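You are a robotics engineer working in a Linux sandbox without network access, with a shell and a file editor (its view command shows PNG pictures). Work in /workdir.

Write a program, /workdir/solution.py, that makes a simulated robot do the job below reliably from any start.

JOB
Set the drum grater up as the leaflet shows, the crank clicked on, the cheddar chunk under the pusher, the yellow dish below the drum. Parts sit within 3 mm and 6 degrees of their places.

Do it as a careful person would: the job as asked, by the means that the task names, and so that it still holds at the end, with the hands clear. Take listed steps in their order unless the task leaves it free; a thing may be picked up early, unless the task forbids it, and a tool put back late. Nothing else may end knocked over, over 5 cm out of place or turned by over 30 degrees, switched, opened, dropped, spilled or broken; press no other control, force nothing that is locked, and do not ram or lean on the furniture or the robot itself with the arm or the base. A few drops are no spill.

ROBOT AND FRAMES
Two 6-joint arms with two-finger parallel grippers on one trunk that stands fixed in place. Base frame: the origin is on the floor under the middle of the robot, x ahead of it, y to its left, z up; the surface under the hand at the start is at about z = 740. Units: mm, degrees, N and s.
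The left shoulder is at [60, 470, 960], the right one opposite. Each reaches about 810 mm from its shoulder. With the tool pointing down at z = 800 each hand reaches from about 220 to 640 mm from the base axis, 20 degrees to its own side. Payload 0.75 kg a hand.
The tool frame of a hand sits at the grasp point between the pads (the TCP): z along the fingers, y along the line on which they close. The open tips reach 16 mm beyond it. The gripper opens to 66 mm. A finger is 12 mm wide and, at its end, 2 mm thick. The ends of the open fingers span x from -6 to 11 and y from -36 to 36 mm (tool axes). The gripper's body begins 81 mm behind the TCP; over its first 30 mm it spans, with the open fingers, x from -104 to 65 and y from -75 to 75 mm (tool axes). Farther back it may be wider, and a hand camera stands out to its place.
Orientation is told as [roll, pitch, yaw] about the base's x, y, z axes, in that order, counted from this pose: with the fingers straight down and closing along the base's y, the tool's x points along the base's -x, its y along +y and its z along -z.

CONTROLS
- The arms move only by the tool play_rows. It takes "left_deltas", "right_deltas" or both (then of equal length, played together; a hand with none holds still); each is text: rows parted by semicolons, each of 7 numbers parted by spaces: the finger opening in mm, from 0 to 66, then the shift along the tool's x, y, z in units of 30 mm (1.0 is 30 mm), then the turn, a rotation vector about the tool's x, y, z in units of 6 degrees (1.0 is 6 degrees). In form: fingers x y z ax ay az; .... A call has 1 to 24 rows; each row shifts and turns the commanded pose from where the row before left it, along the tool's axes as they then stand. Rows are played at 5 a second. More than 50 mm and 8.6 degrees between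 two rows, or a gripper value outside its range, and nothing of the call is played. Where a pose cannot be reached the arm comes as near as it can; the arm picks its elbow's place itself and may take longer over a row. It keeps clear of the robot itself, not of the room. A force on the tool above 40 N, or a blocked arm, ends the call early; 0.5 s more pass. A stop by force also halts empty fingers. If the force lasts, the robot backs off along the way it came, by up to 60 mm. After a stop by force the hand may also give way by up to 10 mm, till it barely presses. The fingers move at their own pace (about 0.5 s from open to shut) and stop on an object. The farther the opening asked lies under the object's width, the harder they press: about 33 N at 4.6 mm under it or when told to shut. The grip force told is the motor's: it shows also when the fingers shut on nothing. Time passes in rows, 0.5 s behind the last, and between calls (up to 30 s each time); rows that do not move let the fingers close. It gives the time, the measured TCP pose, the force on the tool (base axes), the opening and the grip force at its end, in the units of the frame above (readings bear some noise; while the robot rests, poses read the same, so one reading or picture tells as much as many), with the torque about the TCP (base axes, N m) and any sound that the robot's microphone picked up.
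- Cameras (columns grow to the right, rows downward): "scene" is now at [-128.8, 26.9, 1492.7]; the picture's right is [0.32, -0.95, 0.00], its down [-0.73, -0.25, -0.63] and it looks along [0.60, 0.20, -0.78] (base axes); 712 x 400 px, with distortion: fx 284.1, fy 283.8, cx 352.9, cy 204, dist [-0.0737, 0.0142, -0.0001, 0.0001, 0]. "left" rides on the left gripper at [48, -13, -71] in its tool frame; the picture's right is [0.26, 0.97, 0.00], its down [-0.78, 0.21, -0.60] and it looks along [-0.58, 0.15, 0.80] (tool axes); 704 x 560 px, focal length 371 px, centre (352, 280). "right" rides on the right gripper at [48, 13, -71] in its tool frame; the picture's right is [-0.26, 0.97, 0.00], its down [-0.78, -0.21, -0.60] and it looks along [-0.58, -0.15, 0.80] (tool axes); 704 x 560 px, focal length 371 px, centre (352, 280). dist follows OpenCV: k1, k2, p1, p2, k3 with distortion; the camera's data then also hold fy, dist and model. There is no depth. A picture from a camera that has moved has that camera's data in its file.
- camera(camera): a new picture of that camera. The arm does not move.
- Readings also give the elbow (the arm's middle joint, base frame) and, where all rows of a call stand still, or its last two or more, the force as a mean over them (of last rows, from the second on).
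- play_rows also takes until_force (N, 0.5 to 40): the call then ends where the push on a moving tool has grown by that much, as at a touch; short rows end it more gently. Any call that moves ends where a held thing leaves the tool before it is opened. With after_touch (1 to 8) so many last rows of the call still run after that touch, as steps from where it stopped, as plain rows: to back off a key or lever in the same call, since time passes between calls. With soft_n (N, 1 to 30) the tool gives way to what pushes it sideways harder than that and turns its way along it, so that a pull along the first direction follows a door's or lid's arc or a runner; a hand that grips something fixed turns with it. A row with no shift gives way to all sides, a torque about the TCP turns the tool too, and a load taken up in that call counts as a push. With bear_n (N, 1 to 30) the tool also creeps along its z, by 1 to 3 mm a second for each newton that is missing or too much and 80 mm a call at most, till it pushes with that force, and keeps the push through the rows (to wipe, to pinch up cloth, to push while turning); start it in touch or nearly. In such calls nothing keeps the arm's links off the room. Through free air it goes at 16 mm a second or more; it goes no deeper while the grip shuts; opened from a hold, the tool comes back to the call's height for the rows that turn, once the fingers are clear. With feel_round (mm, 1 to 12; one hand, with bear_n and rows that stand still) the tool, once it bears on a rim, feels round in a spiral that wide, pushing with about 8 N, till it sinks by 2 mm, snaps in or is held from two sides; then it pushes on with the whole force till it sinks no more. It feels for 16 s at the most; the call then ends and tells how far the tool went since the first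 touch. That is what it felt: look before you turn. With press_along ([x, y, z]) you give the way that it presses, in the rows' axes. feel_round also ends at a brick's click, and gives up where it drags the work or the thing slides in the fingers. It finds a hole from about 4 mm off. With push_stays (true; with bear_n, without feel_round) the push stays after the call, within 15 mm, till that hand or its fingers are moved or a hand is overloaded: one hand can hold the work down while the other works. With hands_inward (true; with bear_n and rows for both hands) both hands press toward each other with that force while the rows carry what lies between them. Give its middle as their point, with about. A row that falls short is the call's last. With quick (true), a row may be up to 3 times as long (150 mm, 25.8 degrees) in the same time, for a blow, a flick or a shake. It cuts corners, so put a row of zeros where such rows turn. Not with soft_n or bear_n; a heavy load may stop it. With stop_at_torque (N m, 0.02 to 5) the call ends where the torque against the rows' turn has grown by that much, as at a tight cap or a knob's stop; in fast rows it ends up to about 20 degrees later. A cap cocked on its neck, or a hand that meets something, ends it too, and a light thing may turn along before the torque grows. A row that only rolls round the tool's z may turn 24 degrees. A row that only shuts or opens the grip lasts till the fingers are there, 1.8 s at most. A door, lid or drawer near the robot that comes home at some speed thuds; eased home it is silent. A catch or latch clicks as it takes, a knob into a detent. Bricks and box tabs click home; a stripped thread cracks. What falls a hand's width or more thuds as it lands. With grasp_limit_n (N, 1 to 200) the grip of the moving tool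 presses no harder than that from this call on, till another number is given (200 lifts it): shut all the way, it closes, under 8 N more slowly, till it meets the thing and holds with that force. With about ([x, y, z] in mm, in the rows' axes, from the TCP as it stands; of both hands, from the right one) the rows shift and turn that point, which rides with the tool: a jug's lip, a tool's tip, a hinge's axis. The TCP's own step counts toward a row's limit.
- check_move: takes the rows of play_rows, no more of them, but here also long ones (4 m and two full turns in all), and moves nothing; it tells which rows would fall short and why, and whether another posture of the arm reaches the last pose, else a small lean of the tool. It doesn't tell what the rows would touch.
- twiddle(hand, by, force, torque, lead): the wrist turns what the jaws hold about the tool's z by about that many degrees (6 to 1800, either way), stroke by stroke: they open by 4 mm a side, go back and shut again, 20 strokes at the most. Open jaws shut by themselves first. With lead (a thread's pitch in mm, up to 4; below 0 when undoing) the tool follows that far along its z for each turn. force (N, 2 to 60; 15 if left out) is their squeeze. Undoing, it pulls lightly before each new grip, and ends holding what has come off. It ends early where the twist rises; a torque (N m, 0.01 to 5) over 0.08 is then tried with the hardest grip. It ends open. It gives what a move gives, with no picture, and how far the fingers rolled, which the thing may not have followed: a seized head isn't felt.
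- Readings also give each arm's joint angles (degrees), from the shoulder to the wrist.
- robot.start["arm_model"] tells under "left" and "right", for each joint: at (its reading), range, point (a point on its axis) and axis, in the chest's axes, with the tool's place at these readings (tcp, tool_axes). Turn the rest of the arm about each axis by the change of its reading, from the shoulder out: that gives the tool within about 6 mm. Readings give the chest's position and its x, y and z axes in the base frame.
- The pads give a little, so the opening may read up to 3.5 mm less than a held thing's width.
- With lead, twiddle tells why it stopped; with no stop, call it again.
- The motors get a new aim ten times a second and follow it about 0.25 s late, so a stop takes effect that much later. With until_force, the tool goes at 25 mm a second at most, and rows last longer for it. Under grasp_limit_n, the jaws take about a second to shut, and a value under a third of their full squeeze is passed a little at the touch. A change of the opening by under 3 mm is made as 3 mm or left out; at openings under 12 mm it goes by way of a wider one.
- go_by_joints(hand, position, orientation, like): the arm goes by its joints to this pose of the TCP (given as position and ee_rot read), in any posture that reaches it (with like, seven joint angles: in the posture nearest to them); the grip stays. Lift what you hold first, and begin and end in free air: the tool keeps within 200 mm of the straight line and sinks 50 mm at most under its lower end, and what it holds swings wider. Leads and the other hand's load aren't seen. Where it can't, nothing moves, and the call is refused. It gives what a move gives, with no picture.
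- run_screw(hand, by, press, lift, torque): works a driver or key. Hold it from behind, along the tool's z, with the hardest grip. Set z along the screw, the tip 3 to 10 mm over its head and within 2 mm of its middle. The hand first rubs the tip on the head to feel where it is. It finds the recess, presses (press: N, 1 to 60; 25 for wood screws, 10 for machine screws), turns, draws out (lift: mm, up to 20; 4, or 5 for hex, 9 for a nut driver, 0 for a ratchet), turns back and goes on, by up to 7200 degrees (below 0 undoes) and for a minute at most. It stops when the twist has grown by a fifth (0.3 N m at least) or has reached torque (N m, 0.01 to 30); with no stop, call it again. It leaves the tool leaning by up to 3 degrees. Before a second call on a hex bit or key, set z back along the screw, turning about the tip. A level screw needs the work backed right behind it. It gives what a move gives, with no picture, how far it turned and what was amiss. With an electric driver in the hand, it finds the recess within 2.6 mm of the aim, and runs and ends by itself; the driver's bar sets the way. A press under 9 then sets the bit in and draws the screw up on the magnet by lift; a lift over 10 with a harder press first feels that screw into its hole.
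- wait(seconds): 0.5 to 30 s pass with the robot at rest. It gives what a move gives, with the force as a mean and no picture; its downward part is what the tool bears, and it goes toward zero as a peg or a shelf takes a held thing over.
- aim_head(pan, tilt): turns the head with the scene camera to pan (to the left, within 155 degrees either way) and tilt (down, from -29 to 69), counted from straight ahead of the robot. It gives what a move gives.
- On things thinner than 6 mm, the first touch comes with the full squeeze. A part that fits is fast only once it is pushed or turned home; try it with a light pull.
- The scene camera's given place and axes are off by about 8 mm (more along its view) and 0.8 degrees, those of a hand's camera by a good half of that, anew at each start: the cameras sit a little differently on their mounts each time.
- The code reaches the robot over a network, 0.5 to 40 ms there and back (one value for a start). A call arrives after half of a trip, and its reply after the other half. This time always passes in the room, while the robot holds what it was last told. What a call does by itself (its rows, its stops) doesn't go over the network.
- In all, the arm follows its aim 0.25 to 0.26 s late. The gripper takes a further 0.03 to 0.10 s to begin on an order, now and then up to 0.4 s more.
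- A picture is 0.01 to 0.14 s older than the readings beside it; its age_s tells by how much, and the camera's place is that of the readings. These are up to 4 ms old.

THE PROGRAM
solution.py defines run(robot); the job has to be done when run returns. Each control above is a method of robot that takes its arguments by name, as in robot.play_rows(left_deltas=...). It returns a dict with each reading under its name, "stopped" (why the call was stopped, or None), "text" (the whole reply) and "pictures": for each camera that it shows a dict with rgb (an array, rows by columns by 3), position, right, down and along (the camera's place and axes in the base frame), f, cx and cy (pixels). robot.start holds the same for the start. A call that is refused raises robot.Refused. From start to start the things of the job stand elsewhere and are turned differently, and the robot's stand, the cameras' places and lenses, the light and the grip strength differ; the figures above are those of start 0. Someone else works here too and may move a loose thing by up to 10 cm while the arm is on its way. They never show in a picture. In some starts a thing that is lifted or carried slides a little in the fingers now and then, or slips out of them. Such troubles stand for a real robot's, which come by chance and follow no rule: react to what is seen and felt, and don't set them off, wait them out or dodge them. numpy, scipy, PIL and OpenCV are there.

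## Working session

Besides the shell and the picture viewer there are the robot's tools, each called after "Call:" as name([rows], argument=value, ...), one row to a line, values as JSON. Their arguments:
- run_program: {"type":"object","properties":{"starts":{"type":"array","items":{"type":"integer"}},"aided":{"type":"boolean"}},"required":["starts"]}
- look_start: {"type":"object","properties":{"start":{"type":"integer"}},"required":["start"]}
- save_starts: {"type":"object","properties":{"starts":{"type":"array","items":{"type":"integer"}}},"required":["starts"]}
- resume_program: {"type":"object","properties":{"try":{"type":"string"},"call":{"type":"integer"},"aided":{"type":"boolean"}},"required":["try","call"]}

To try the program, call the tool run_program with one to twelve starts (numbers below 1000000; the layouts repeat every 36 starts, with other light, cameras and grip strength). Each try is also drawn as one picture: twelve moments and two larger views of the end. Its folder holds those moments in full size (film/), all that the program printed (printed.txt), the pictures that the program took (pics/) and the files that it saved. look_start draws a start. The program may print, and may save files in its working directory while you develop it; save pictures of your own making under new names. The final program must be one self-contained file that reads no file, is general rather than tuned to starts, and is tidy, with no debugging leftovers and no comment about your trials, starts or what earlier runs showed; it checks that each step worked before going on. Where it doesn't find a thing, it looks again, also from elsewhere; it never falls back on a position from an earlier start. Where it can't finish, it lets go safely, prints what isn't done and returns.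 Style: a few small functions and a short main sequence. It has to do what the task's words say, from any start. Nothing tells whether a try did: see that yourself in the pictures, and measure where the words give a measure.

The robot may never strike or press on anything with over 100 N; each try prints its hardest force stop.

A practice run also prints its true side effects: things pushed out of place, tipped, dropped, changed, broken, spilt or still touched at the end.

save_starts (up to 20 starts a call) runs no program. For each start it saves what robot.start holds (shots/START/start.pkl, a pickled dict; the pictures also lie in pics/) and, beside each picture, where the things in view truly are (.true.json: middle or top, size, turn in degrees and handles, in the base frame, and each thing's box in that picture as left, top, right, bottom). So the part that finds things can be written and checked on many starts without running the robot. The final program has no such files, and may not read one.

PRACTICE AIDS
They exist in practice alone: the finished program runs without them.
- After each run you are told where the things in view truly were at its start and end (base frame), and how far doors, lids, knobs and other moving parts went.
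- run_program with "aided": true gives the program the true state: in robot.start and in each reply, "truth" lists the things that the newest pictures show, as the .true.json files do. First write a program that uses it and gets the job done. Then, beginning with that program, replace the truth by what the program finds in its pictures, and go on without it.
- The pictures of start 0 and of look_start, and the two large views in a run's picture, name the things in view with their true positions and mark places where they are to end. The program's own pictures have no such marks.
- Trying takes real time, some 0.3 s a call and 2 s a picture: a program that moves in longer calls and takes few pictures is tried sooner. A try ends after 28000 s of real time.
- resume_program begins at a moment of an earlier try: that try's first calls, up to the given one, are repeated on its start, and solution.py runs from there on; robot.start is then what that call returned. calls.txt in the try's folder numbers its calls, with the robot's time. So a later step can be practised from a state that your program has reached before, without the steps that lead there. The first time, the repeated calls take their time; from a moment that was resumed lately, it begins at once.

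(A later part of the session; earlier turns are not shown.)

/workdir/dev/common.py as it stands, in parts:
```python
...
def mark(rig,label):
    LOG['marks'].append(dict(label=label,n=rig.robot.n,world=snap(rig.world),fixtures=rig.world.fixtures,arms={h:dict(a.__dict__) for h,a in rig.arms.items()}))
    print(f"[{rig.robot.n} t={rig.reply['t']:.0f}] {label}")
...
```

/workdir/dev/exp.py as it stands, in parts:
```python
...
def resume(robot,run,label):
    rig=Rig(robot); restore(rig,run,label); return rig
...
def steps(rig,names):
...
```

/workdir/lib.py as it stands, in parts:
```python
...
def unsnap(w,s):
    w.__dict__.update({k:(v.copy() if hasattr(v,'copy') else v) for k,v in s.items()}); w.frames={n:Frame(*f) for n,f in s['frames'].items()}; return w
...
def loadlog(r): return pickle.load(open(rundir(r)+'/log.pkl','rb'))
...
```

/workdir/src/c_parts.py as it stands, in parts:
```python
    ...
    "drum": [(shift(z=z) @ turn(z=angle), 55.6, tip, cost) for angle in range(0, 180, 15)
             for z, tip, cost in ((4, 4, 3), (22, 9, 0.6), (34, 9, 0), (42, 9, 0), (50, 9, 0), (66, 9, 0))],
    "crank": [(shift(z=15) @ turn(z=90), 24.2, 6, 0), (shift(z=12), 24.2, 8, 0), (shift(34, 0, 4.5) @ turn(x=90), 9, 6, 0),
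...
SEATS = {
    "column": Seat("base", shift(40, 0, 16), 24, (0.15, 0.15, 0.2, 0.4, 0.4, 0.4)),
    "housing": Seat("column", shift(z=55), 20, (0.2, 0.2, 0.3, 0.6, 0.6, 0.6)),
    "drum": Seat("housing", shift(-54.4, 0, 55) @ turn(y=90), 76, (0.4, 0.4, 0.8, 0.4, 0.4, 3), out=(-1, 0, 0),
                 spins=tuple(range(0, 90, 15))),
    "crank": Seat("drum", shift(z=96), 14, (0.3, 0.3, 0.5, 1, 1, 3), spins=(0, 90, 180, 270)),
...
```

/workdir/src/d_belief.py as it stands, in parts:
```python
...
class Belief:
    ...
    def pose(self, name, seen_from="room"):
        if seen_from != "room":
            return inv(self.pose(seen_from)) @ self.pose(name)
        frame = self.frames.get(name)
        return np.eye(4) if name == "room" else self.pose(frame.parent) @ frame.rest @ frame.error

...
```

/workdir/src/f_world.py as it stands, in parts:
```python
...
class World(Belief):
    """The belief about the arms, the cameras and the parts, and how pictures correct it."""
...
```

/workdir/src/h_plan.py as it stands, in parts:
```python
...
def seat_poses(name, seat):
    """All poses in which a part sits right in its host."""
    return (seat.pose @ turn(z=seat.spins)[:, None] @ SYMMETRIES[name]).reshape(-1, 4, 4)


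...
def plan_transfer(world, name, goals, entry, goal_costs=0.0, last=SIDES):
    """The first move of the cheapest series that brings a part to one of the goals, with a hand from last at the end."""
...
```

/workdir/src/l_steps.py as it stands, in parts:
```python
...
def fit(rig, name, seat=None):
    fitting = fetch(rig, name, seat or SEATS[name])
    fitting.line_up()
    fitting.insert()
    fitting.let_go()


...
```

```bash
cd /workdir && cat src/i_rig.py src/j_survey.py src/k_skills.py src/l_steps.py
```

```text
# ------------------------------------------------------------------------------------------------------------------ rig

FRICTION = np.array([0.3, 0.6, 0.42, 0.05, 0.07, 0.19])
COMPLIANCE = np.array([0.45, 0.22, 0.25, 1.1, 0.46, 1.5]) / 1000
PARK = {side: np.array([-15 * sign, -5, 95, 0, 85, 0]) for side, sign in SIDES.items()}


class Arm:
    """Writes postures as rows whose commands lead each joint by its load and its friction."""

    def __init__(self, q):
        self.opening = OPEN
        self.rest_at(q)

    def rest_at(self, q, slack=False):
        self.goal, self.lead, self.aim = q, np.zeros(6), forward(q if slack else borne(q))

    def row(self, q, relax=False, force=(0, 0, 0), point=(0, 0, 0)):
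        """The row that leads to a posture, in which a point of the tool is to press with some force."""
        self.lead = np.zeros(6) if relax else np.clip(self.lead + (q - self.goal) / 0.1, -1, 1)
        aim = forward(borne(q) + FRICTION * self.lead + COMPLIANCE * torques(q, force, point))
        step = log6(inv(self.aim) @ aim) / [30, 30, 30, 6, 6, 6]
        self.goal, self.aim = q, aim
        return " ".join(f"{value:.5f}" for value in (self.opening, *step))


class Rig:
    """The robot's controls, kept in step with the world."""

    def __init__(self, robot):
        self.robot, self.world = robot, World()
        self.read(robot.start)
        self.arms = {side: Arm(self.world.joints[side]) for side in SIDES}

    def read(self, reply):
        joints = {}
        for side in SIDES:
            roll, pitch, yaw = reply[f"{side}_ee_rot"]
            tool = shift(*reply[f"{side}_position"]) @ turn(z=yaw) @ turn(y=pitch) @ turn(x=roll) @ turn(y=180)
            joints[side] = inverse(inv(SHOULDERS[side]) @ tool)
        self.world.set_arms(joints, {side: reply[f"{side}_finger_gap"] for side in SIDES})
        self.reply = reply

    def picture(self, camera, shot=None):
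        shot = shot or self.robot.camera(camera=camera)["pictures"][camera]
        if camera == "scene":
            self.world.frames["scene camera"].rest = axes(shot["right"], shot["down"], shot["along"], shot["position"])
        return Picture(f"{camera} camera", shot, self.world.joints, self.world.gaps)

    def play(self, rows, **options):
        """Plays rows for one or both arms."""
        for first in range(0, len(next(iter(rows.values()))), 24):
            texts = {f"{side}_deltas": ";".join(lines[first:first + 24]) for side, lines in rows.items()}
            self.read(self.robot.play_rows(**texts, **options))
            if self.reply["stopped"] or "out of reach" in self.reply["text"]:
                for side in rows:
                    self.arms[side].rest_at(self.world.joints[side], slack=bool(self.reply["stopped"]))
                raise Trouble(self.reply["stopped"] or "a pose is out of reach")

    def follow(self, side, path, free=True):
        """Goes along the postures and stops; in free air, what the arm then falls short is made up by the next move."""
        arm = self.arms[side]
        self.play({side: [arm.row(q) for q in (*path, path[-1], path[-1])] + [arm.row(path[-1], relax=True)]})
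        if free:
            arm.rest_at(self.world.joints[side])

    def travel(self, side, goal):
        gap = self.world.gaps[side] if self.world.held_by(side) else max(self.world.gaps[side], self.arms[side].opening)
        self.follow(side, spaced(route(self.world, side, goal, gap)))

    def line(self, side, tool, step):
        """Postures on the straight way from where an arm is told to be to a tool pose."""
        start = self.world.tool_at(side, self.arms[side].goal)
        distance, angle = apart(start, tool)
        count = int(max(distance, 3 * angle) / step) + 1
        path = self.world.joints_for(side, between(start, tool, np.arange(1, count + 1) / count))
        if joint_room(path).min() < min(-3, joint_room(self.arms[side].goal) - 1):
            raise Trouble(f"the {side} arm cannot reach")
        return path

    def slide(self, side, tool, step=10, free=True):
        self.follow(side, self.line(side, tool, step), free)

    def settle(self, side, tool, within=0.7, tries=5):
        """Slides to a tool pose and corrects till the readings are that near."""
        for _ in range(tries):
            distance, angle = apart(self.world.pose(side), tool)
            if max(distance, angle) < within:
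                return
            self.slide(side, tool)

    def grip(self, side, opening, **options):
        arm = self.arms[side]
        arm.opening = opening
        self.play({side: [arm.row(arm.goal) for _ in range(2)]}, **options)


# --------------------------------------------------------------------------------------------------------------- survey

OVERVIEWS = {"left": [[-46, -22, 129, 13, 65, 29], [-42, 25, 75, 2, 36, 124], [7, -4, 111, -34, 47, -148]],
             "right": [[32, 0, 94, 0, 88, -54], [53, 34, 56, -15, 51, -140], [2, 0, 120, 69, 48, 95]]}


def grid(xs, ys, zs):
    return np.stack(np.meshgrid(xs, ys, zs), -1).reshape(-1, 3).astype(float)


def park(rig, side):
    if np.abs(rig.world.joints[side] - PARK[side]).max() > 5:
        rig.travel(side, PARK[side])


def overview(rig):
    """Pictures of the whole table from the head and from above with both hands."""
    for side in sorted(SIDES, key=lambda side: -rig.world.pose(side)[1, 3] * SIDES[side]):
        park(rig, side)
    rig.read(rig.robot.aim_head(pan=4, tilt=50))
    pictures = [rig.picture("scene")]
    for side, postures in OVERVIEWS.items():
        for q in postures:
            rig.travel(side, np.array(q, float))
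            pictures.append(rig.picture(side))
        park(rig, side)
    return pictures


def keep_high(world):
    """Stands in for the things on the table while their places are not known."""
    across = np.arange(-500, 700, 15)
    world.fixtures = np.r_[grid(np.arange(220, 680, 15), across, TABLE + 125), grid(680, across, TABLE + np.arange(0, 280, 15))]


# --------------------------------------------------------------------------------------------------------------- skills

GRIP = {"cheddar": 4}
PADS = shift(3, 0, 8)
SEEN = 0.45


def look(rig, camera, *first):
    """Takes a picture and fits all parts to it; gives the quality of each fit."""
    picture = rig.picture(camera)
    return {name: rig.world.track(name, picture) for name in dict.fromkeys([*first, *rig.world.parts])}


def sight(world, side, points):
    return unit(points.mean(0) - world.pose(f"{side} camera")[:3, 3])


def watch(rig, side, points, *names, unlike=(), sweep=()):
    """Looks at some points with a free hand, from other sides too, till it has made out the named parts."""
    unlike, missing = list(unlike), set(names)
    rig.arms[side].opening = OPEN
    for _ in range(3):
        rig.travel(side, viewpoint(rig.world, side, points, 150, unlike, sweep))
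        fits = look(rig, side, *names)
        missing -= {name for name in names if (fits[name] or 0) >= SEEN}
        if not missing:
            return
        unlike.append(sight(rig.world, side, points))
    raise Trouble(f"cannot make out the {' and the '.join(missing)}")


def points_of(world, name, count):
    return placed(world.pose(name), SHAPES[name].surface[0][:count])


def pinch(rig, name, side, grasp, force=None):
    """Comes at a part and shuts the fingers on it."""
    world = rig.world
    rig.arms[side].opening = grasp.opening
    rig.travel(side, world.joints_for(side, world.pose(name) @ grasp.pose @ shift(z=-STANDOFF)))
    for distance in (22, 8):
        quality = look(rig, side, name)[name]
        if quality is not None and quality < SEEN - 0.05:
            raise Trouble(f"the {name} is not where it was")
        rig.slide(side, world.pose(name) @ grasp.pose @ shift(z=-distance))
    rig.settle(side, world.pose(name) @ grasp.pose, 1.5, 3)
    rig.grip(side, 0, grasp_limit_n=force or GRIP.get(name, 200))
    if not -6 < world.gaps[side] - grasp.width < 3:
        raise Trouble(f"the fingers missed the {name}")


def check_hold(rig, name, side, grasp):
    """Finds out how a part now sits in the fingers."""
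    world = rig.world
    if world.gaps[side] < grasp.width - 7:
        raise Trouble(f"the {name} slipped out")
    picture = rig.picture(side)
    for slide in (1, 5):
        world.loosen(name, [slide, 0.2, slide, 0.5, 2.5 * slide, 0.5], world.pose(side) @ PADS)
        if (world.track(name, picture, 0.55 if slide == 1 else SEEN) or 0) >= 0.55:
            break
    distance, angle = apart(world.pose(side, name) @ PADS, grasp.pose @ PADS)
    if distance > 6 or angle > 12:
        raise Trouble(f"the {name} slid in the fingers")


def pick(rig, name, side, grasp):
    world = rig.world
    park(rig, other(side))
    pinch(rig, name, side, grasp)
    world.take(name, side, grasp)
    rig.slide(side, shift(*UP) @ world.pose(side))
    check_hold(rig, name, side, grasp)


def tool_for(world, name, side, pose):
    return pose @ world.pose(side, name)


def carry(rig, name, side, grasp, pose):
    rig.travel(side, rig.world.joints_for(side, tool_for(rig.world, name, side, pose)))
    check_hold(rig, name, side, grasp)


def withdraw(rig, side, grasp):
    rig.grip(side, grasp.opening)
    rig.slide(side, rig.world.pose(side) @ shift(z=-STANDOFF))


def put_down(rig, name, side, grasp, pose):
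    world = rig.world
    carry(rig, name, side, grasp, shift(*UP) @ pose)
    rig.slide(side, tool_for(world, name, side, shift(z=7) @ pose))
    rig.slide(side, tool_for(world, name, side, shift(z=-1) @ pose), 3, free=False)
    world.set_down(name)
    withdraw(rig, side, grasp)
    look(rig, side, name)


def fetch(rig, name, seat, costs=0.0, last=SIDES):
    """Brings a part before its seat, regrasping it on the table as needed; gives the hand, the grasp and the chosen seat."""
    world, poses = rig.world, seat_poses(name, seat)
    for _ in range(5):
        host = world.pose(seat.host)
        move = plan_transfer(world, name, host @ poses, host[:3, :3] @ seat.entry, costs, last)
        pick(rig, name, move.side, move.grasp)
        if move.goal is not None:
            carry(rig, name, move.side, move.grasp, world.pose(seat.host) @ shift(*seat.entry) @ poses[move.goal])
            return Fitting(rig, name, move.side, move.grasp, replace(seat, pose=poses[move.goal]))
        put_down(rig, name, move.side, move.grasp, move.pose)
    raise Trouble(f"cannot get a good hold of the {name}")


@dataclass
class Fitting:
    """A part in a hand, on its way into its seat."""
    rig: Rig
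    name: str
    side: str
    grasp: Grasp
    seat: Seat

    def tool(self, gap, aside=0):
        """Where the tool is when the part is that far out of its seat."""
        world, seat = self.rig.world, self.seat
        offsets = np.multiply.outer(gap, seat.out) + aside
        return tool_for(world, self.name, self.side, world.pose(seat.host) @ shift(*offsets.T) @ seat.pose)

    def gap(self):
        return (self.rig.world.pose(self.name, self.seat.host) - self.seat.pose)[:3, 3] @ self.seat.out

    def mouth(self):
        """Points on the part and on its host where the two are nearest."""
        ours, theirs = (points_of(self.rig.world, name, 1500) for name in (self.name, self.seat.host))
        distances = cdist(ours, theirs)
        return np.r_[ours[np.argsort(distances.min(1))[:60]], theirs[np.argsort(distances.min(0))[:60]]]

    def line_up(self):
        """Holds the part just short of its seat and looks at both with both hands."""
        rig, names = self.rig, (self.seat.host, self.name)
        rig.slide(self.side, self.tool(self.seat.depth + 9))
        points, home = self.mouth(), self.tool(0)
        watch(rig, other(self.side), points, *names, unlike=[sight(rig.world, self.side, points)],
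              sweep=[home, home @ shift(z=-STANDOFF)])
        look(rig, self.side, *names)

    def pressing(self, force):
        """The force with which the hand presses the part toward its seat, and the point where it acts."""
        world, seat = self.rig.world, self.seat
        host = world.pose(seat.host)
        tip = world.pose(self.name, self.side) @ shift(z=110 * (self.name == "drum"))
        return {"force": -force * host[:3, :3] @ seat.out, "point": tip[:3, 3]}

    def stroke(self, end, force):
        """Moves the part in to this gap; with a force, it also presses on and circles a little."""
        rig, arm = self.rig, self.rig.arms[self.side]
        ramp = np.r_[np.zeros(4), np.linspace(0.3, 1, 5), np.ones(6)] if force else np.zeros(4)
        gaps = np.interp(np.arange(len(ramp)), [-1, 3], [self.gap(), end])
        phase = RANDOM.uniform(0, 7) + 1.2 * np.arange(len(ramp))
        circle = np.c_[np.cos(phase), np.sin(phase), 0 * phase] @ self.seat.pose[:3, :3].T * 1.6 * ramp[:, None]
        path = rig.world.joints_for(self.side, self.tool(np.r_[gaps, end, end], np.r_[circle, np.zeros((2, 3))]))
        rows = [arm.row(q, **self.pressing(force * share)) for q, share in zip(path, np.r_[ramp, ramp[-2:]])]
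        rig.play({self.side: rows + [arm.row(path[-1], True, **self.pressing(force / 2))]})

    def work_in(self):
        """Goes in stroke by stroke till the part is home or stuck; gives the gap that is left."""
        self.rig.slide(self.side, self.tool(self.seat.depth + 2.5), 2.5)
        force = 0
        while (before := self.gap()) > 1:
            self.stroke(max(before - 5, -1), force)
            gained = before - self.gap()
            if force and gained < 1:
                break
            force = 5 if gained < 3 else 0
        return self.gap()

    def insert(self, within=2.5, again=None):
        """Works the part in; where it catches, draws it out and takes a new look."""
        rig, world = self.rig, self.rig.world
        for attempt in range(8):
            if self.work_in() < within:
                return
            rig.slide(self.side, self.tool(self.seat.depth + 9), 3, free=False)
            world.shake()
            check_hold(rig, self.name, self.side, self.grasp)
            look(rig, other(self.side), self.seat.host, self.name)
            if attempt % 3 == 2 and again is None:
                self.line_up()
        raise Trouble(f"the {self.name} does not go in")

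    def let_go(self):
        """Opens the hand and sees that the part sits in its seat."""
        rig, world = self.rig, self.rig.world
        seat = self.seat if len(self.seat.spins) > 1 else SEATS[self.name]
        world.shake()
        world.seat(self.name, seat)
        withdraw(rig, self.side, self.grasp)
        check_seat(rig, self.name, seat, (other(self.side), self.side))


def check_seat(rig, name, seat, cameras):
    world = rig.world
    world.loosen(name, [0, 0, 4, 0, 0, 0])
    fits = [look(rig, camera, seat.host, name)[name] or 0 for camera in cameras]
    if max(fits) < SEEN + 0.1:
        watch(rig, cameras[-1], points_of(world, name, 100), seat.host, name)
    if abs((world.pose(name, seat.host) - seat.pose)[:3, 3] @ seat.out) > max(2, 3 * seat.play[2]):
        raise Trouble(f"the {name} does not sit right")
# ---------------------------------------------------------------------------------------------------------------- steps

DRUM_BEGUN = replace(SEATS["drum"], pose=shift(-47) @ SEATS["drum"].pose, depth=29, play=(1.5, 1.5, 3, 2, 2, 3))
KNOB = shift(68.2, 0, 37)
HANGING = shift(41.6, 0, 55) @ turn(y=90)


def fit(rig, name, seat=None):
    fitting = fetch(rig, name, seat or SEATS[name])
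    fitting.line_up()
    fitting.insert()
    fitting.let_go()


def hold_drum(rig, sides=SIDES, arm=None):
    """Pinches the drum's rim and pushes the drum home."""
    world, seat = rig.world, SEATS["drum"]
    now, grasps = world.pose("drum", "housing"), grasps_of("drum")
    spin = np.degrees(np.arctan2(now[1, 0], -now[2, 0]))
    seat = replace(seat, pose=seat.pose @ turn(z=spin))
    way = world.pose("housing") @ np.array([[now, seat.pose]])
    move = plan_guide(world, grasps[grasps.cost > 1], way, Obstacles(world, ["drum", "crank"], arm), sides=sides)
    pinch(rig, "drum", move.side, move.grasp)
    world.take("drum", move.side, move.grasp)
    fitting = Fitting(rig, "drum", move.side, move.grasp, seat)
    rig.slide(move.side, fitting.tool(min(fitting.gap(), 6)), 4, free=False)
    fitting.stroke(-1, 4)
    return fitting


def push_drum(rig):
    for side in SIDES:
        park(rig, side)
    hold_drum(rig).let_go()


def click_crank(rig):
    world = rig.world
    shaft_side = "left" if world.pose("housing")[1, 0] > 0 else "right"
    crank = fetch(rig, "crank", SEATS["crank"], last=[shaft_side])
    crank.line_up()
    drum = hold_drum(rig, [other(shaft_side)], shaft_side)
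    world.seat("drum", drum.seat)
    look(rig, shaft_side, "housing", "drum", "crank")
    crank.insert(within=6, again=False)
    press_together(rig, crank, drum)
    world.seat("crank", crank.seat)
    withdraw(rig, crank.side, crank.grasp)
    withdraw(rig, drum.side, drum.grasp)
    world.shake()
    check_seat(rig, "crank", crank.seat, (drum.side, crank.side))


def press_together(rig, *fittings):
    """Presses the crank and the drum toward each other, harder and harder, till the crank clicks."""
    postures = {fitting.side: rig.world.joints[fitting.side] for fitting in fittings}

    def ramp(forces):
        rig.play({fitting.side: [rig.arms[fitting.side].row(postures[fitting.side], True, **fitting.pressing(force))
                                 for force in forces] for fitting in fittings})

    for force in range(8, 33, 6):
        ramp([force - 4, force - 2, force, force, force])
        if "click" in rig.reply["text"]:
            break
    clicked = "click" in rig.reply["text"]
    ramp(np.linspace(force, 0, 5))
    if not clicked:
        raise Trouble("the crank did not click")


def crank_angle(world):
    """How far the crank is from hanging straight down."""
    turned = inv(HANGING) @ world.pose("crank", "housing")
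    return np.degrees(np.arctan2(turned[1, 0], turned[0, 0]))


def turn_crank(rig):
    """Leads the knob round, loosely held, till the crank hangs down."""
    world, angle = rig.world, crank_angle(rig.world)

    def knob_at(angles):
        return world.pose("housing") @ HANGING @ turn(z=angles) @ KNOB @ turn(z=-angles)

    grasps = approaches([(turn(z=around), 22, 7, 0) for around in range(0, 180, 15)])
    ways = np.linspace([angle, angle - 360 * np.sign(angle)], 0, 7).T
    move = plan_guide(world, grasps[grasps.pose[:, 2, 2] < -0.4], knob_at(ways), Obstacles(world, ["crank"]), abs(ways[:, 0]) / 30)
    side, start = move.side, ways[move.goal, 0]
    park(rig, other(side))
    pinch(rig, "crank", side, replace(move.grasp, pose=world.pose("room", "crank") @ knob_at(angle) @ move.grasp.pose), 5)
    rig.follow(side, world.joints_for(side, knob_at(np.linspace(start, 0, int(abs(start) / 4) + 3)) @ move.grasp.pose), False)
    world.frames["drum"].rest = world.frames["drum"].rest @ turn(z=-angle)
    world.shake()
    withdraw(rig, side, move.grasp)
    watch(rig, side, points_of(world, "crank", 100), "housing", "crank")
```

```bash
cd /workdir && cat dev/common.py dev/exp.py dev/e4.py lib.py show.py say.py build.sh
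```

```text
# ===== DEV =====
import pickle, time, traceback, sys
np.set_printoptions(precision=2,suppress=True,linewidth=200)
NAMES={'grater base':'base','grater housing':'housing','shredding drum':'drum','grater column':'column','cheddar chunk':'cheddar','food pusher':'pusher','feed chute':'chute','yellow dish':'dish','grater crank':'crank'}
def truthpose(t):
    n=NAMES[t['name']]; c=np.array(t['centre'])
    if n=='crank': return shift(*c)@turn(z=t['yaw'])@turn(x=t['tilt'])@shift(-33.5,0,-23)
    return shift(c[0],c[1],740)@turn(z=t['yaw'])
LOG=dict(calls=[],pics=[],tracks=[],marks=[],truth={})
def snap(w): return dict({k:(v.copy() if hasattr(v,'copy') else v) for k,v in w.__dict__.items() if k not in('frames','fixtures','seen')},frames={n:(f.parent,f.slot,f.rest.copy(),f.error.copy()) for n,f in w.frames.items()})
def unsnap(w,s):
    w.__dict__.update({k:(v.copy() if hasattr(v,'copy') else v) for k,v in s.items()}); w.frames={n:Frame(*f) for n,f in s['frames'].items()}; return w
class Spy:
    def __init__(s,robot): s.r=robot; s.start=robot.start; s.Refused=robot.Refused; s.n=0; s.note(robot.start)
    def note(s,r):
        for t in r.get('truth') or []: LOG['truth'][t['name']]=t
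    def __getattr__(s,name):
        def call(**kw):
            s.n+=1; r=getattr(s.r,name)(**kw); s.note(r)
            LOG['calls'].append((s.n,name,kw,{k:v for k,v in r.items() if k!='pictures'}))
            if r.get('pictures'): s.shot={c:{k:v for k,v in p.items() if k!='rgb'} for c,p in r['pictures'].items()}
            return r
        return call
_picture=Rig.picture
def picture(self,camera,shot=None):
    p=_picture(self,camera,shot); p.n=self.robot.n if shot is None else 0
    LOG['pics'].append(dict(n=p.n,camera=camera,shot=self.robot.shot[camera] if shot is None else {k:v for k,v in shot.items() if k!='rgb'},world=snap(self.world))); p.k=len(LOG['pics'])-1
    return p
Rig.picture=picture
_track=World.track
def track(self,name,pic,*a,**k):
    q=_track(self,name,pic,*a,**k); LOG['tracks'].append((pic.k,name,q,self.pose(name,pic.camera))); return q
World.track=track
def mark(rig,label):
    LOG['marks'].append(dict(label=label,n=rig.robot.n,world=snap(rig.world),fixtures=rig.world.fixtures,arms={h:dict(a.__dict__) for h,a in rig.arms.items()}))
    print(f"[{rig.robot.n} t={rig.reply['t']:.0f}] {label}")
def restore(rig,run,label):
    m=[m for m in pickle.load(open(f'/workdir/runs/{run}/log.pkl','rb'))['marks'] if m['label']==label or m['n']==label][-1]
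    unsnap(rig.world,m['world']); rig.world.fixtures=m['fixtures']
    for h in SIDES: rig.arms[h].__dict__.update(m['arms'][h])
    rig.robot.n=m['n']
def run(robot):
    spy=Spy(robot)
    try: dev(spy)
    except Exception: traceback.print_exc(file=sys.stdout)
    finally: pickle.dump(LOG,open('log.pkl','wb'))
def setup(robot):
    rig=Rig(robot); w=rig.world; keep_high(w)
    for h in SIDES: w.calibrate_mount(h,rig.picture(h,robot.start['pictures'][h]))
    pics=overview(rig); now=(w.joints,w.gaps)
    for n,t in LOG['truth'].items():
        if n in NAMES: w.add_part(NAMES[n],truthpose(t),[2,2,2,2,2,2]); w.stand(NAMES[n])
    for p in pics:
        w.set_arms(p.joints,p.gaps)
        for n in w.parts: w.track(n,p)
    w.set_arms(*now)
    w.fixtures=grid(690,np.arange(-400,500,8),TABLE+np.arange(0,280,8))
    w.table_spots=grid(np.arange(320,540,20),np.arange(-160,200,20),TABLE)
    mark(rig,'surveyed'); return rig
def resume(robot,run,label):
    rig=Rig(robot); restore(rig,run,label); return rig
def refind(rig,n):
    rig.picture('scene'); t=[t for k,t in LOG['truth'].items() if NAMES.get(k)==n][0]; rig.world.add_part(n,truthpose(t),[2]*6); rig.world.stand(n)
def f1(a): return ' '.join(f'{x:.1f}' for x in np.ravel(a))
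def trace(owner,name,after):
    f=owner[name] if isinstance(owner,dict) else getattr(owner,name)
    def g(*a,**k):
        r=f(*a,**k); after(r,*a,**k); return r
    if isinstance(owner,dict): owner[name]=g
    else: setattr(owner,name,g)
def say(*a): print(*a); LOG.setdefault('say',[]).append(' '.join(map(str,a)))
def hush(*a): LOG.setdefault('say',[]).append(' '.join(map(str,a)))
G=globals()
def tiltof(M): return np.degrees(np.arccos(-M[2,2])).round()
trace(G,'plan_transfer',lambda T,w,n,*a,**k: hush('plan',n,T.side,T.goal,'tilt',tiltof(w.pose(n)@T.grasp.pose),tiltof(T.pose@T.grasp.pose),'w',T.grasp.width,f1(T.grasp.pose[:3,3])))
trace(G,'check_hold',lambda r,rig,n,h,g: hush(f' [{rig.robot.n}] hold',n,f'{rig.world.gaps[h]:.1f} q{LOG["tracks"][-1][2] or 0:.2f}',f1(log6(inv(PADS)@rig.world.pose(n,h)@g.pose@PADS))))
def seatoff(f): return f1(log6(inv(f.seat.pose)@f.rig.world.pose(f.name,f.seat.host)))
trace(Fitting,'stroke',lambda r,f,end,force: hush(f'  [{f.rig.robot.n}] stroke {end:.1f} F{force}:',seatoff(f),'|',f1(f.rig.reply[f.side+'_force'])))
trace(Fitting,'line_up',lambda r,f: hush(f' [{f.rig.robot.n}] lined',seatoff(f),'sd',f1(np.sqrt(np.diag(f.rig.world.relative(f.name,f.seat.host)[2])))))
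trace(G,'check_seat',lambda r,rig,n,s,c: hush(f' [{rig.robot.n}] seated',n,f1(log6(inv(s.pose)@rig.world.pose(n,s.host)))))
def steps(rig,names):
    S={'drum':lambda: fit(rig,'drum',DRUM_BEGUN),'pushed':lambda: push_drum(rig),'crank':lambda: click_crank(rig),'turned':lambda: turn_crank(rig)}
    for n in names.split():
        for k in range(2):
            try: S.get(n,lambda: fit(rig,n))(); break
            except Trouble as e:
                if 'not where' not in str(e) or k or n=='pushed': raise
                say(e); [park(rig,h) for h in SIDES]; refind(rig,n)
        mark(rig,n)
def dev(robot):
    rig=resume(robot,'017_start51','housing'); w=rig.world
    w.fixtures=np.r_[w.fixtures,grid(np.arange(404,470,6),np.arange(349,395,6),757)]
    P,c=stopovers(w,'drum',Obstacles(w,['drum'])); P=P[(c>2)&(c<3.25)]
    T=plan_transfer(w,'drum',P,UP); pick(rig,'drum',T.side,T.grasp); put_down(rig,'drum',T.side,T.grasp,T.pose); say('lay',f1(T.pose[:3,3]),f1(T.pose[:3,2]))
    for k in range(3):
        w.loosen('drum',[3,3,1,1,1,5]); say(look(rig,T.side,'drum')['drum'],f1(log6(inv(T.pose)@w.pose('drum')))); robot.wait(seconds=4)
    mark(rig,'lying')
    steps(rig,'drum pushed crank turned cheddar chute pusher dish')
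import glob,time,pickle,json,sys,os
for _f in sorted(glob.glob('/workdir/src/[a-y]_*.py')): exec(compile(open(_f).read(),_f,'exec'))
np.set_printoptions(precision=2,suppress=True,linewidth=200)
NAMES={'grater base':'base','grater housing':'housing','shredding drum':'drum','grater column':'column','cheddar chunk':'cheddar','food pusher':'pusher','feed chute':'chute','yellow dish':'dish','grater crank':'crank'}
def truthpose(t):
    n=NAMES[t['name']]; c=np.array(t['centre'])
    if n=='crank': return shift(*c)@turn(z=t['yaw'])@turn(x=t['tilt'])@shift(-33.5,0,-23)
    return shift(c[0],c[1],740)@turn(z=t['yaw'])
def rtool(r,h):
    M=shift(*r[h+'_position']); M[:3,:3]=Rotation.from_euler('xyz',r[h+'_ee_rot'],degrees=True).as_matrix()@np.diag([-1.,1,-1]); return M
def rq(r): return {h:inverse(inv(SHOULDERS[h])@rtool(r,h)) for h in SIDES},{h:r[h+'_finger_gap'] for h in SIDES}
def campose(p): return axes(p['right'],p['down'],p['along'],p['position'])
def draw(world,pic,names=None,sc=1,rot=False):
    im=cv2.resize(pic.rgb[...,::-1].copy(),None,fx=sc,fy=sc,interpolation=cv2.INTER_CUBIC)
    for n in names or world.parts:
        v=world.pose(n,pic.camera); p,d=world.edges_in(pic,n,v,250)
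        for u in pic.project(placed(v,p)): cv2.circle(im,tuple(np.round(((u+.5)*sc-.5)*16).astype(int)),12,(255,0,255),-1,cv2.LINE_AA,4)
    return im[::-1,::-1].copy() if rot else im
def layout(s):
    th={}
    for c in ('scene','left','right'):
        for t in json.load(open(f'/workdir/shots/{s}/pics/000_{c}.true.json'))['things']: th[t['name']]=t
    return th
def unsnap(w,s):
    w.__dict__.update({k:(v.copy() if hasattr(v,'copy') else v) for k,v in s.items()}); w.frames={n:Frame(*f) for n,f in s['frames'].items()}; return w
def rundir(r): return glob.glob(f'/workdir/runs/{r}*')[-1] if '/' not in r else r
def loadlog(r): return pickle.load(open(rundir(r)+'/log.pkl','rb'))
def loadpic(r,L,k):
    p=L['pics'][k]; w=unsnap(World(),p['world']); rgb=cv2.imread(picfile(r,L,k))[...,::-1].copy()
    pic=Picture(p['camera']+' camera',dict(p['shot'],rgb=rgb),w.joints,w.gaps); pic.n=p['n']; return w,pic
def sheet(ims,cols,out='/workdir/v/a.png'):
    H=max(i.shape[0] for i in ims);W=max(i.shape[1] for i in ims);rows=-(-len(ims)//cols); o=np.zeros((H*rows,W*cols,3),np.uint8)
    for k,i in enumerate(ims): o[k//cols*H:k//cols*H+i.shape[0],k%cols*W:k%cols*W+i.shape[1]]=i
    cv2.imwrite(out,o)
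def picfile(r,L,k):
    p=L['pics'][k]
    if p['n']==0: return f"{rundir(r)}/pics/000_{p['camera']}.png"
    F=sorted([f for f in glob.glob(rundir(r)+'/pics/*.png') if not f.split('/')[-1].startswith('000')],key=lambda f:int(f.split('/')[-1].split('_')[0]))
    return F[k-len(L['pics'])]
# show.py run n1,n2,... [part to centre on|-] [size] [cols] [raw]
from lib import *
r=sys.argv[1]; L=loadlog(r); part=sys.argv[3] if len(sys.argv)>3 else '-'; size=int(sys.argv[4]) if len(sys.argv)>4 else 400; cols=int(sys.argv[5]) if len(sys.argv)>5 else 3
ns=[p['n'] for p in L['pics']]
if sys.argv[2]=='l':
    for k,p in enumerate(L['pics']): print(p['n'],p['camera'],' '.join(f'{n[:3]}{q:.2f}' for kk,n,q,_ in L['tracks'] if kk==k and q is not None))
    sys.exit()
a=sys.argv[2]; sel=[k for k,n in enumerate(ns) if (int(a.split('-')[0])<=n<=int(a.split('-')[1]) if '-' in a else n in list(map(int,a.split(','))))]
ims=[]
for k in sel:
    w,pic=loadpic(r,L,k); Q={}
    for kk,n,q,v in L['tracks']:
        if kk==k: w.add_part(n,w.pose(pic.camera)@v,[0]*6); Q[n]=q
    if part=='-': sc=size/560; im=draw(w,pic,None if len(sys.argv)<7 else [''][:0] or None,sc) if len(sys.argv)<7 else cv2.resize(pic.rgb[...,::-1].copy(),None,fx=sc,fy=sc); c=None
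    else:
        P=placed(w.pose(part,pic.camera),SHAPES[part].centre[None])[0]; rad=SHAPES[part].radius*1.25*pic.f/max(P[2],80); sc=min(size/2/rad,4); c=pic.project(P)*sc
        im=draw(w,pic,None,sc) if len(sys.argv)<7 else cv2.resize(pic.rgb[...,::-1].copy(),None,fx=sc,fy=sc,interpolation=cv2.INTER_CUBIC)
    up=w.pose(pic.camera)[2,:2]; ang=np.degrees(np.arctan2(up[0],-up[1]))
    if c is None: c=np.array(im.shape[1::-1])/2; ang=np.round(ang/180)*180; out=im.shape[1::-1]
    else: out=(size,size)
    M=cv2.getRotationMatrix2D(tuple(map(float,c)),float(ang),1); M[:,2]+=np.array(out)/2-c; im=cv2.warpAffine(im,M,out)
    cv2.putText(im,f"{pic.n} {pic.camera[0]} "+' '.join(f'{n[:3]}{q:.2f}' for n,q in Q.items() if q is not None and (part=='-' or n in(part,SEATS.get(part,SEATS['dish']).host))),(4,14),0,.45,(0,255,0),1,cv2.LINE_AA); ims.append(im)
sheet(ims,cols)
import sys,pickle,glob
L=pickle.load(open(glob.glob(f'/workdir/runs/{sys.argv[1]}*')[-1]+'/log.pkl','rb'))
S=L.get('say',[]); a=sys.argv[2:]
if a and a[0]=='-s': S=[s for s in S if 'stroke' not in s]; a=a[1:]
if a: S=S[slice(*[int(x) if x else None for x in a[0].split(':')])]
print('\n'.join(S))
#!/bin/bash
cd /workdir
if [ -z "$1" ]; then cat src/[a-z]_*.py > solution.py; else cat src/[a-z]_*.py dev/common.py dev/exp.py dev/$1.py > solution.py; fi
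python3 -m py_compile solution.py && wc -l solution.py
```

```bash
cd /workdir && python3 show.py 019 l | tail -20; python3 say.py 019 | tail -30; python3 show.py 019 156-175 drum 400 4
```

```text
112 left dru0.83
114 left dru0.88
119 left dru0.85
121 left dru0.86
126 left dru0.81 che0.84
127 left dru0.82 che0.83
129 left dru0.83 che0.84
131 left dru0.81 che0.96
134 left dru0.70 dis0.61 che0.82
136 left dru0.75 dis0.66 che0.86
141 left dru0.85
144 left dru0.79
149 right hou0.79 dru0.75 bas0.73 cra0.86 che0.81 pus0.92
150 left hou0.88 dru0.78 bas0.81 pus0.69
160 right hou0.45 bas0.70 cra0.73 che0.91 pus0.93
161 left hou0.49 dru0.55 bas0.75 pus0.81
166 left dru0.36 bas0.81 hou0.44 cra0.82 che0.84 pus0.55 chu0.51
plan drum left 14 tilt 45.0 46.0 w 55.6 2.4 -1.4 49.1
 [119] hold drum 54.8 q0.85 0.7 0.0 0.3 -0.1 0.5 0.1
 [121] hold drum 54.8 q0.86 0.6 0.0 0.3 -0.1 0.5 0.1
lay 285.1 37.5 767.7 0.6 0.8 0.0
0.8193434 -4.5 -5.8 1.1 -0.6 0.7 -0.8
0.8256832 -4.5 -5.6 1.1 -0.5 0.6 -1.1
0.81041324 -4.7 -5.4 1.2 -0.5 0.6 -1.4
plan drum left 18 tilt 8.0 30.0 w 55.6 6.1 -3.5 37.0
 [141] hold drum 54.3 q0.85 -0.2 0.1 -0.9 0.0 -0.2 -0.6
 [144] hold drum 54.3 q0.79 -0.2 0.2 -1.0 0.1 -0.1 -0.5
 [150] lined 0.6 0.3 -37.2 -0.4 0.5 0.1 sd 0.5 0.5 0.3 0.3 0.3 1.1
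  [152] stroke 27.4 F0: -1.4 -1.1 -26.0 0.5 0.1 0.2 | 4.9 -5.4 -0.9
  [153] stroke 21.0 F0: -0.6 -1.1 -20.8 0.2 0.1 0.3 | 0.3 0.9 -0.2
  [154] stroke 15.8 F0: -0.9 -0.8 -15.8 0.1 0.1 0.4 | 0.1 1.2 -0.6
  [155] stroke 10.8 F0: -0.6 -0.7 -11.1 0.2 0.0 0.4 | -1.6 1.6 -0.8
  [156] stroke 6.1 F0: -0.1 -0.6 -5.3 0.3 0.2 0.3 | -0.6 2.0 -0.3
  [157] stroke 0.3 F0: -0.1 -0.4 0.2 0.2 0.3 0.2 | -3.2 4.2 -0.5
 [161] seated drum 0.6 -1.3 -6.3 3.9 -0.5 0.3
```

View /workdir/v/a.png

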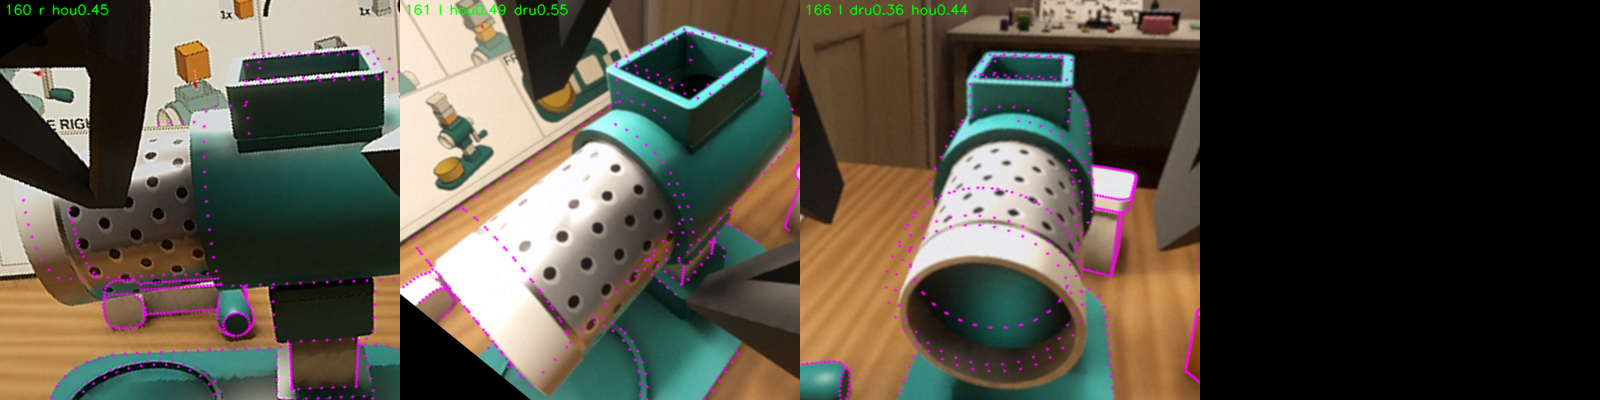

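```bash
cd /workdir && ls runs/019_start51 runs/019_start51/film | head -40; python3 show.py 019 149,160,161,166 - 560 2 raw; python3 - <<'E'
from lib import *
L=loadlog('019')
for k,t in L['truth'].items(): print(k,{a:b for a,b in t.items() if a not in('name','box')})
E
```

```text
runs/019_start51:
calls.txt
film
film.png
log.pkl
pics
printed.txt
solution.py

runs/019_start51/film:
00_228s.png
01_242s.png
02_242s.png
03_256s.png
04_272s.png
05_288s.png
06_288s.png
07_305s.png
08_323s.png
09_341s.png
10_341s.png
11_345s.png
```

View /workdir/v/a.png

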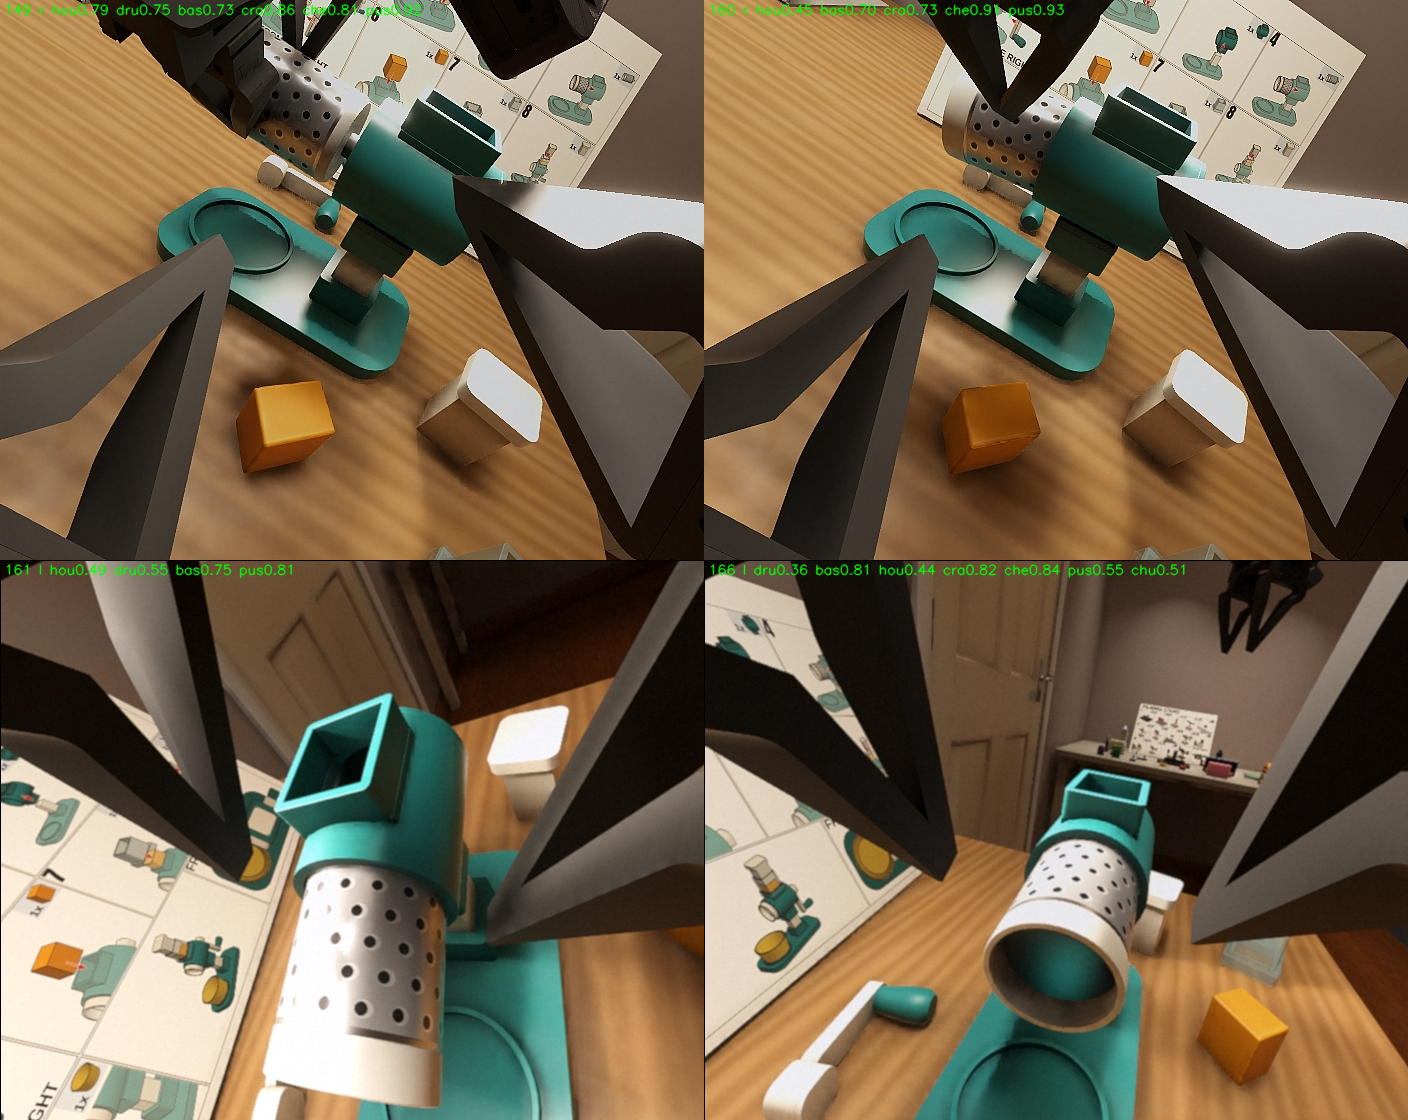

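```bash
cd /workdir && sed -i "s/for z, tip, cost in ((4, 4, 3), (22, 9, 0.6)/for z, tip, cost in ((4, 6, 3), (22, 9, 0.6)/" src/c_parts.py && cat > dev/e4.py <<'E'
def dev(robot):
    rig=resume(robot,'019_start51','lying'); w=rig.world
    fit(rig,'drum'); mark(rig,'drum')
    steps(rig,'crank turned cheddar chute pusher dish')
E
./build.sh e4; python3 - <<'E'
from lib import *
L=loadlog('019'); m=[m for m in L['marks'] if m['label']=='lying'][0]; w=unsnap(World(),m['world']); w.fixtures=m['fixtures']
host=w.pose('housing'); s=SEATS['drum']
for k in range(2):
    t=time.time(); T=plan_transfer(w,'drum',host@seat_poses('drum',s),host[:3,:3]@s.entry); print(T.side,T.goal,T.grasp.pose,time.time()-t)
E
```

```text
1492 solution.py
left 14 [[-0.22 -0.5  -0.84  9.04]
 [ 0.13 -0.87  0.48 -5.22]
 [-0.97  0.    0.26  4.31]
 [ 0.    0.    0.    1.  ]] 3.2736923694610596
left 14 [[-0.22 -0.5  -0.84  9.04]
 [ 0.13 -0.87  0.48 -5.22]
 [-0.97  0.    0.26  4.31]
 [ 0.    0.    0.    1.  ]] 1.1348211765289307
```

Call:
resume_program(try="019_start51", call=132, aided=true)

```text
start 51: the program ran to its end; ended at 287 s after 4 calls; force stops 0; side effects: none; picture: runs/020_start51/film.png
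truly, at the start (base frame, mm): grater base middle [488.0, 40.0, 760.0], turned -89.0 degrees; grater column middle [361.0, 92.0, 777.0], turned 131.0 degrees; grater housing middle [546.0, 244.0, 790.0], turned 116.0 degrees; shredding drum middle [441.0, 283.0, 795.0], turned -107.0 degrees; cheddar chunk middle [370.0, -7.0, 761.0], turned -49.0 degrees; feed chute middle [331.0, -136.0, 770.0], turned -110.0 degrees; food pusher middle [440.0, -116.0, 773.0], turned -102.0 degrees; yellow dish middle [324.0, 251.0, 761.0], turned -103.0 degrees; grater crank middle [588.0, 86.0, 752.0], turned -81.0 degrees; cinnamon tin middle [435.0, 370.0, 748.0], turned 0.0 degrees; yellow mailer right inner wall middle [391.0, 477.0, 741.0], turned to 0.0 degrees (shut 90.0, open 0.0); yellow mailer right wall top middle [391.0, 509.0, 741.0], turned to 0.0 degrees (shut 90.0, open 0.0); yellow mailer right outer wall middle [391.0, 542.0, 741.0], turned to -0.0 degrees (shut 90.0, open 0.0); yellow mailer right front ear middle [308.0, 551.0, 741.0], turned to -0.0 degrees (shut 90.0, open 0.0); yellow mailer right back ear middle [473.0, 551.0, 741.0], turned to 0.0 degrees (shut 90.0, open 0.0)
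truly, at the end (base frame, mm): grater base middle [488.0, 40.0, 760.0], turned -89.0 degrees; grater column middle [488.0, 0.0, 793.0], turned 91.0 degrees; grater housing middle [489.0, 0.0, 861.0], turned -89.0 degrees; shredding drum middle [415.0, 295.0, 768.0], turned -69.0 degrees; cheddar chunk middle [370.0, -7.0, 761.0], turned -49.0 degrees; feed chute middle [331.0, -136.0, 770.0], turned -110.0 degrees; food pusher middle [440.0, -116.0, 773.0], turned -102.0 degrees; yellow dish middle [322.0, 252.0, 761.0], turned -102.0 degrees; grater crank middle [588.0, 86.0, 752.0], turned -81.0 degrees
truly, parts that move: yellow mailer right inner wall turns from 90 (shut) to 0 (open) degrees: 0 at the start, 0 to 0 on the way, 0 at the end; yellow mailer right wall top turns from 90 (shut) to 0 (open) degrees: 0 at the start, 0 to 0 on the way, 0 at the end; yellow mailer right outer wall turns from 90 (shut) to 0 (open) degrees: -0 at the start, -0 to -0 on the way, -0 at the end; yellow mailer right front ear turns from 90 (shut) to 0 (open) degrees: -0 at the start, -0 to -0 on the way, -0 at the end; yellow mailer right back ear turns from 90 (shut) to 0 (open) degrees: 0 at the start, 0 to 0 on the way, 0 at the end; yellow mailer right lid wing turns from 90 (shut) to 0 (open) degrees: 0 at the start, 0 to 0 on the way, 0 at the end
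Traceback (most recent call last):
  File "solution.py", line 1443, in run
    try: dev(spy)
         ~~~^^^^^
  File "solution.py", line 1491, in dev
    fit(rig,'drum'); mark(rig,'drum')
    ~~~^^^^^^^^^^^^
  File "solution.py", line 1313, in fit
    fitting = fetch(rig, name, seat or SEATS[name])
  File "solution.py", line 1202, in fetch
    pick(rig, name, move.side, move.grasp)
    ~~~~^^^^^^^^^^^^^^^^^^^^^^^^^^^^^^^^^^
  File "solution.py", line 1166, in pick
    pinch(rig, name, side, grasp)
    ~~~~~^^^^^^^^^^^^^^^^^^^^^^^^
  File "solution.py", line 1140, in pinch
    raise Trouble(f"the {name} is not where it was")
<run_path>.Trouble: the drum is not where it was
```

```bash
cd /workdir && sed -n '105,140p' runs/019_start51/calls.txt | cut -c1-150; echo; tail -32 runs/020_start51/calls.txt | cut -c1-150
```

```text
105 225.1 s play_rows
106 226.2 s play_rows
107 228.6 s play_rows
108 228.6 s camera
109 228.7 s camera
110 236.9 s play_rows
111 241.9 s play_rows
112 241.9 s camera
113 243.9 s play_rows
114 243.9 s camera
115 245.5 s play_rows
116 246.8 s play_rows
117 248.9 s play_rows
118 250.8 s play_rows
119 250.8 s camera
120 255.7 s play_rows
121 255.7 s camera
122 257.8 s play_rows
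123 259.5 s play_rows
124 260.4 s play_rows
125 262.7 s play_rows
126 262.7 s camera
127 262.9 s camera
128 267.5 s wait
129 267.5 s camera
130 272.2 s wait
131 272.2 s camera
132 276.8 s wait
133 281.1 s play_rows
134 281.2 s camera
135 283.1 s play_rows
136 283.1 s camera
137 284.7 s play_rows
138 286.1 s play_rows
139 287.8 s play_rows
140 289.9 s play_rows

105 225.1 s play_rows
106 226.2 s play_rows
107 228.6 s play_rows
108 228.6 s camera
109 228.7 s camera
110 236.9 s play_rows
111 241.9 s play_rows
112 241.9 s camera
113 243.9 s play_rows
114 243.9 s camera
115 245.5 s play_rows
116 246.8 s play_rows
117 248.9 s play_rows
118 250.8 s play_rows
119 250.8 s camera
120 253.6 s play_rows
121 253.6 s camera
122 255.7 s play_rows
123 257.4 s play_rows
124 259.1 s play_rows
125 261.4 s play_rows
126 261.5 s camera
127 261.6 s camera
128 266.2 s wait
129 266.2 s camera
130 270.9 s wait
131 270.9 s camera
132 275.5 s wait
133 282.4 s play_rows
134 282.4 s camera
135 287.2 s play_rows
136 287.2 s camera
```

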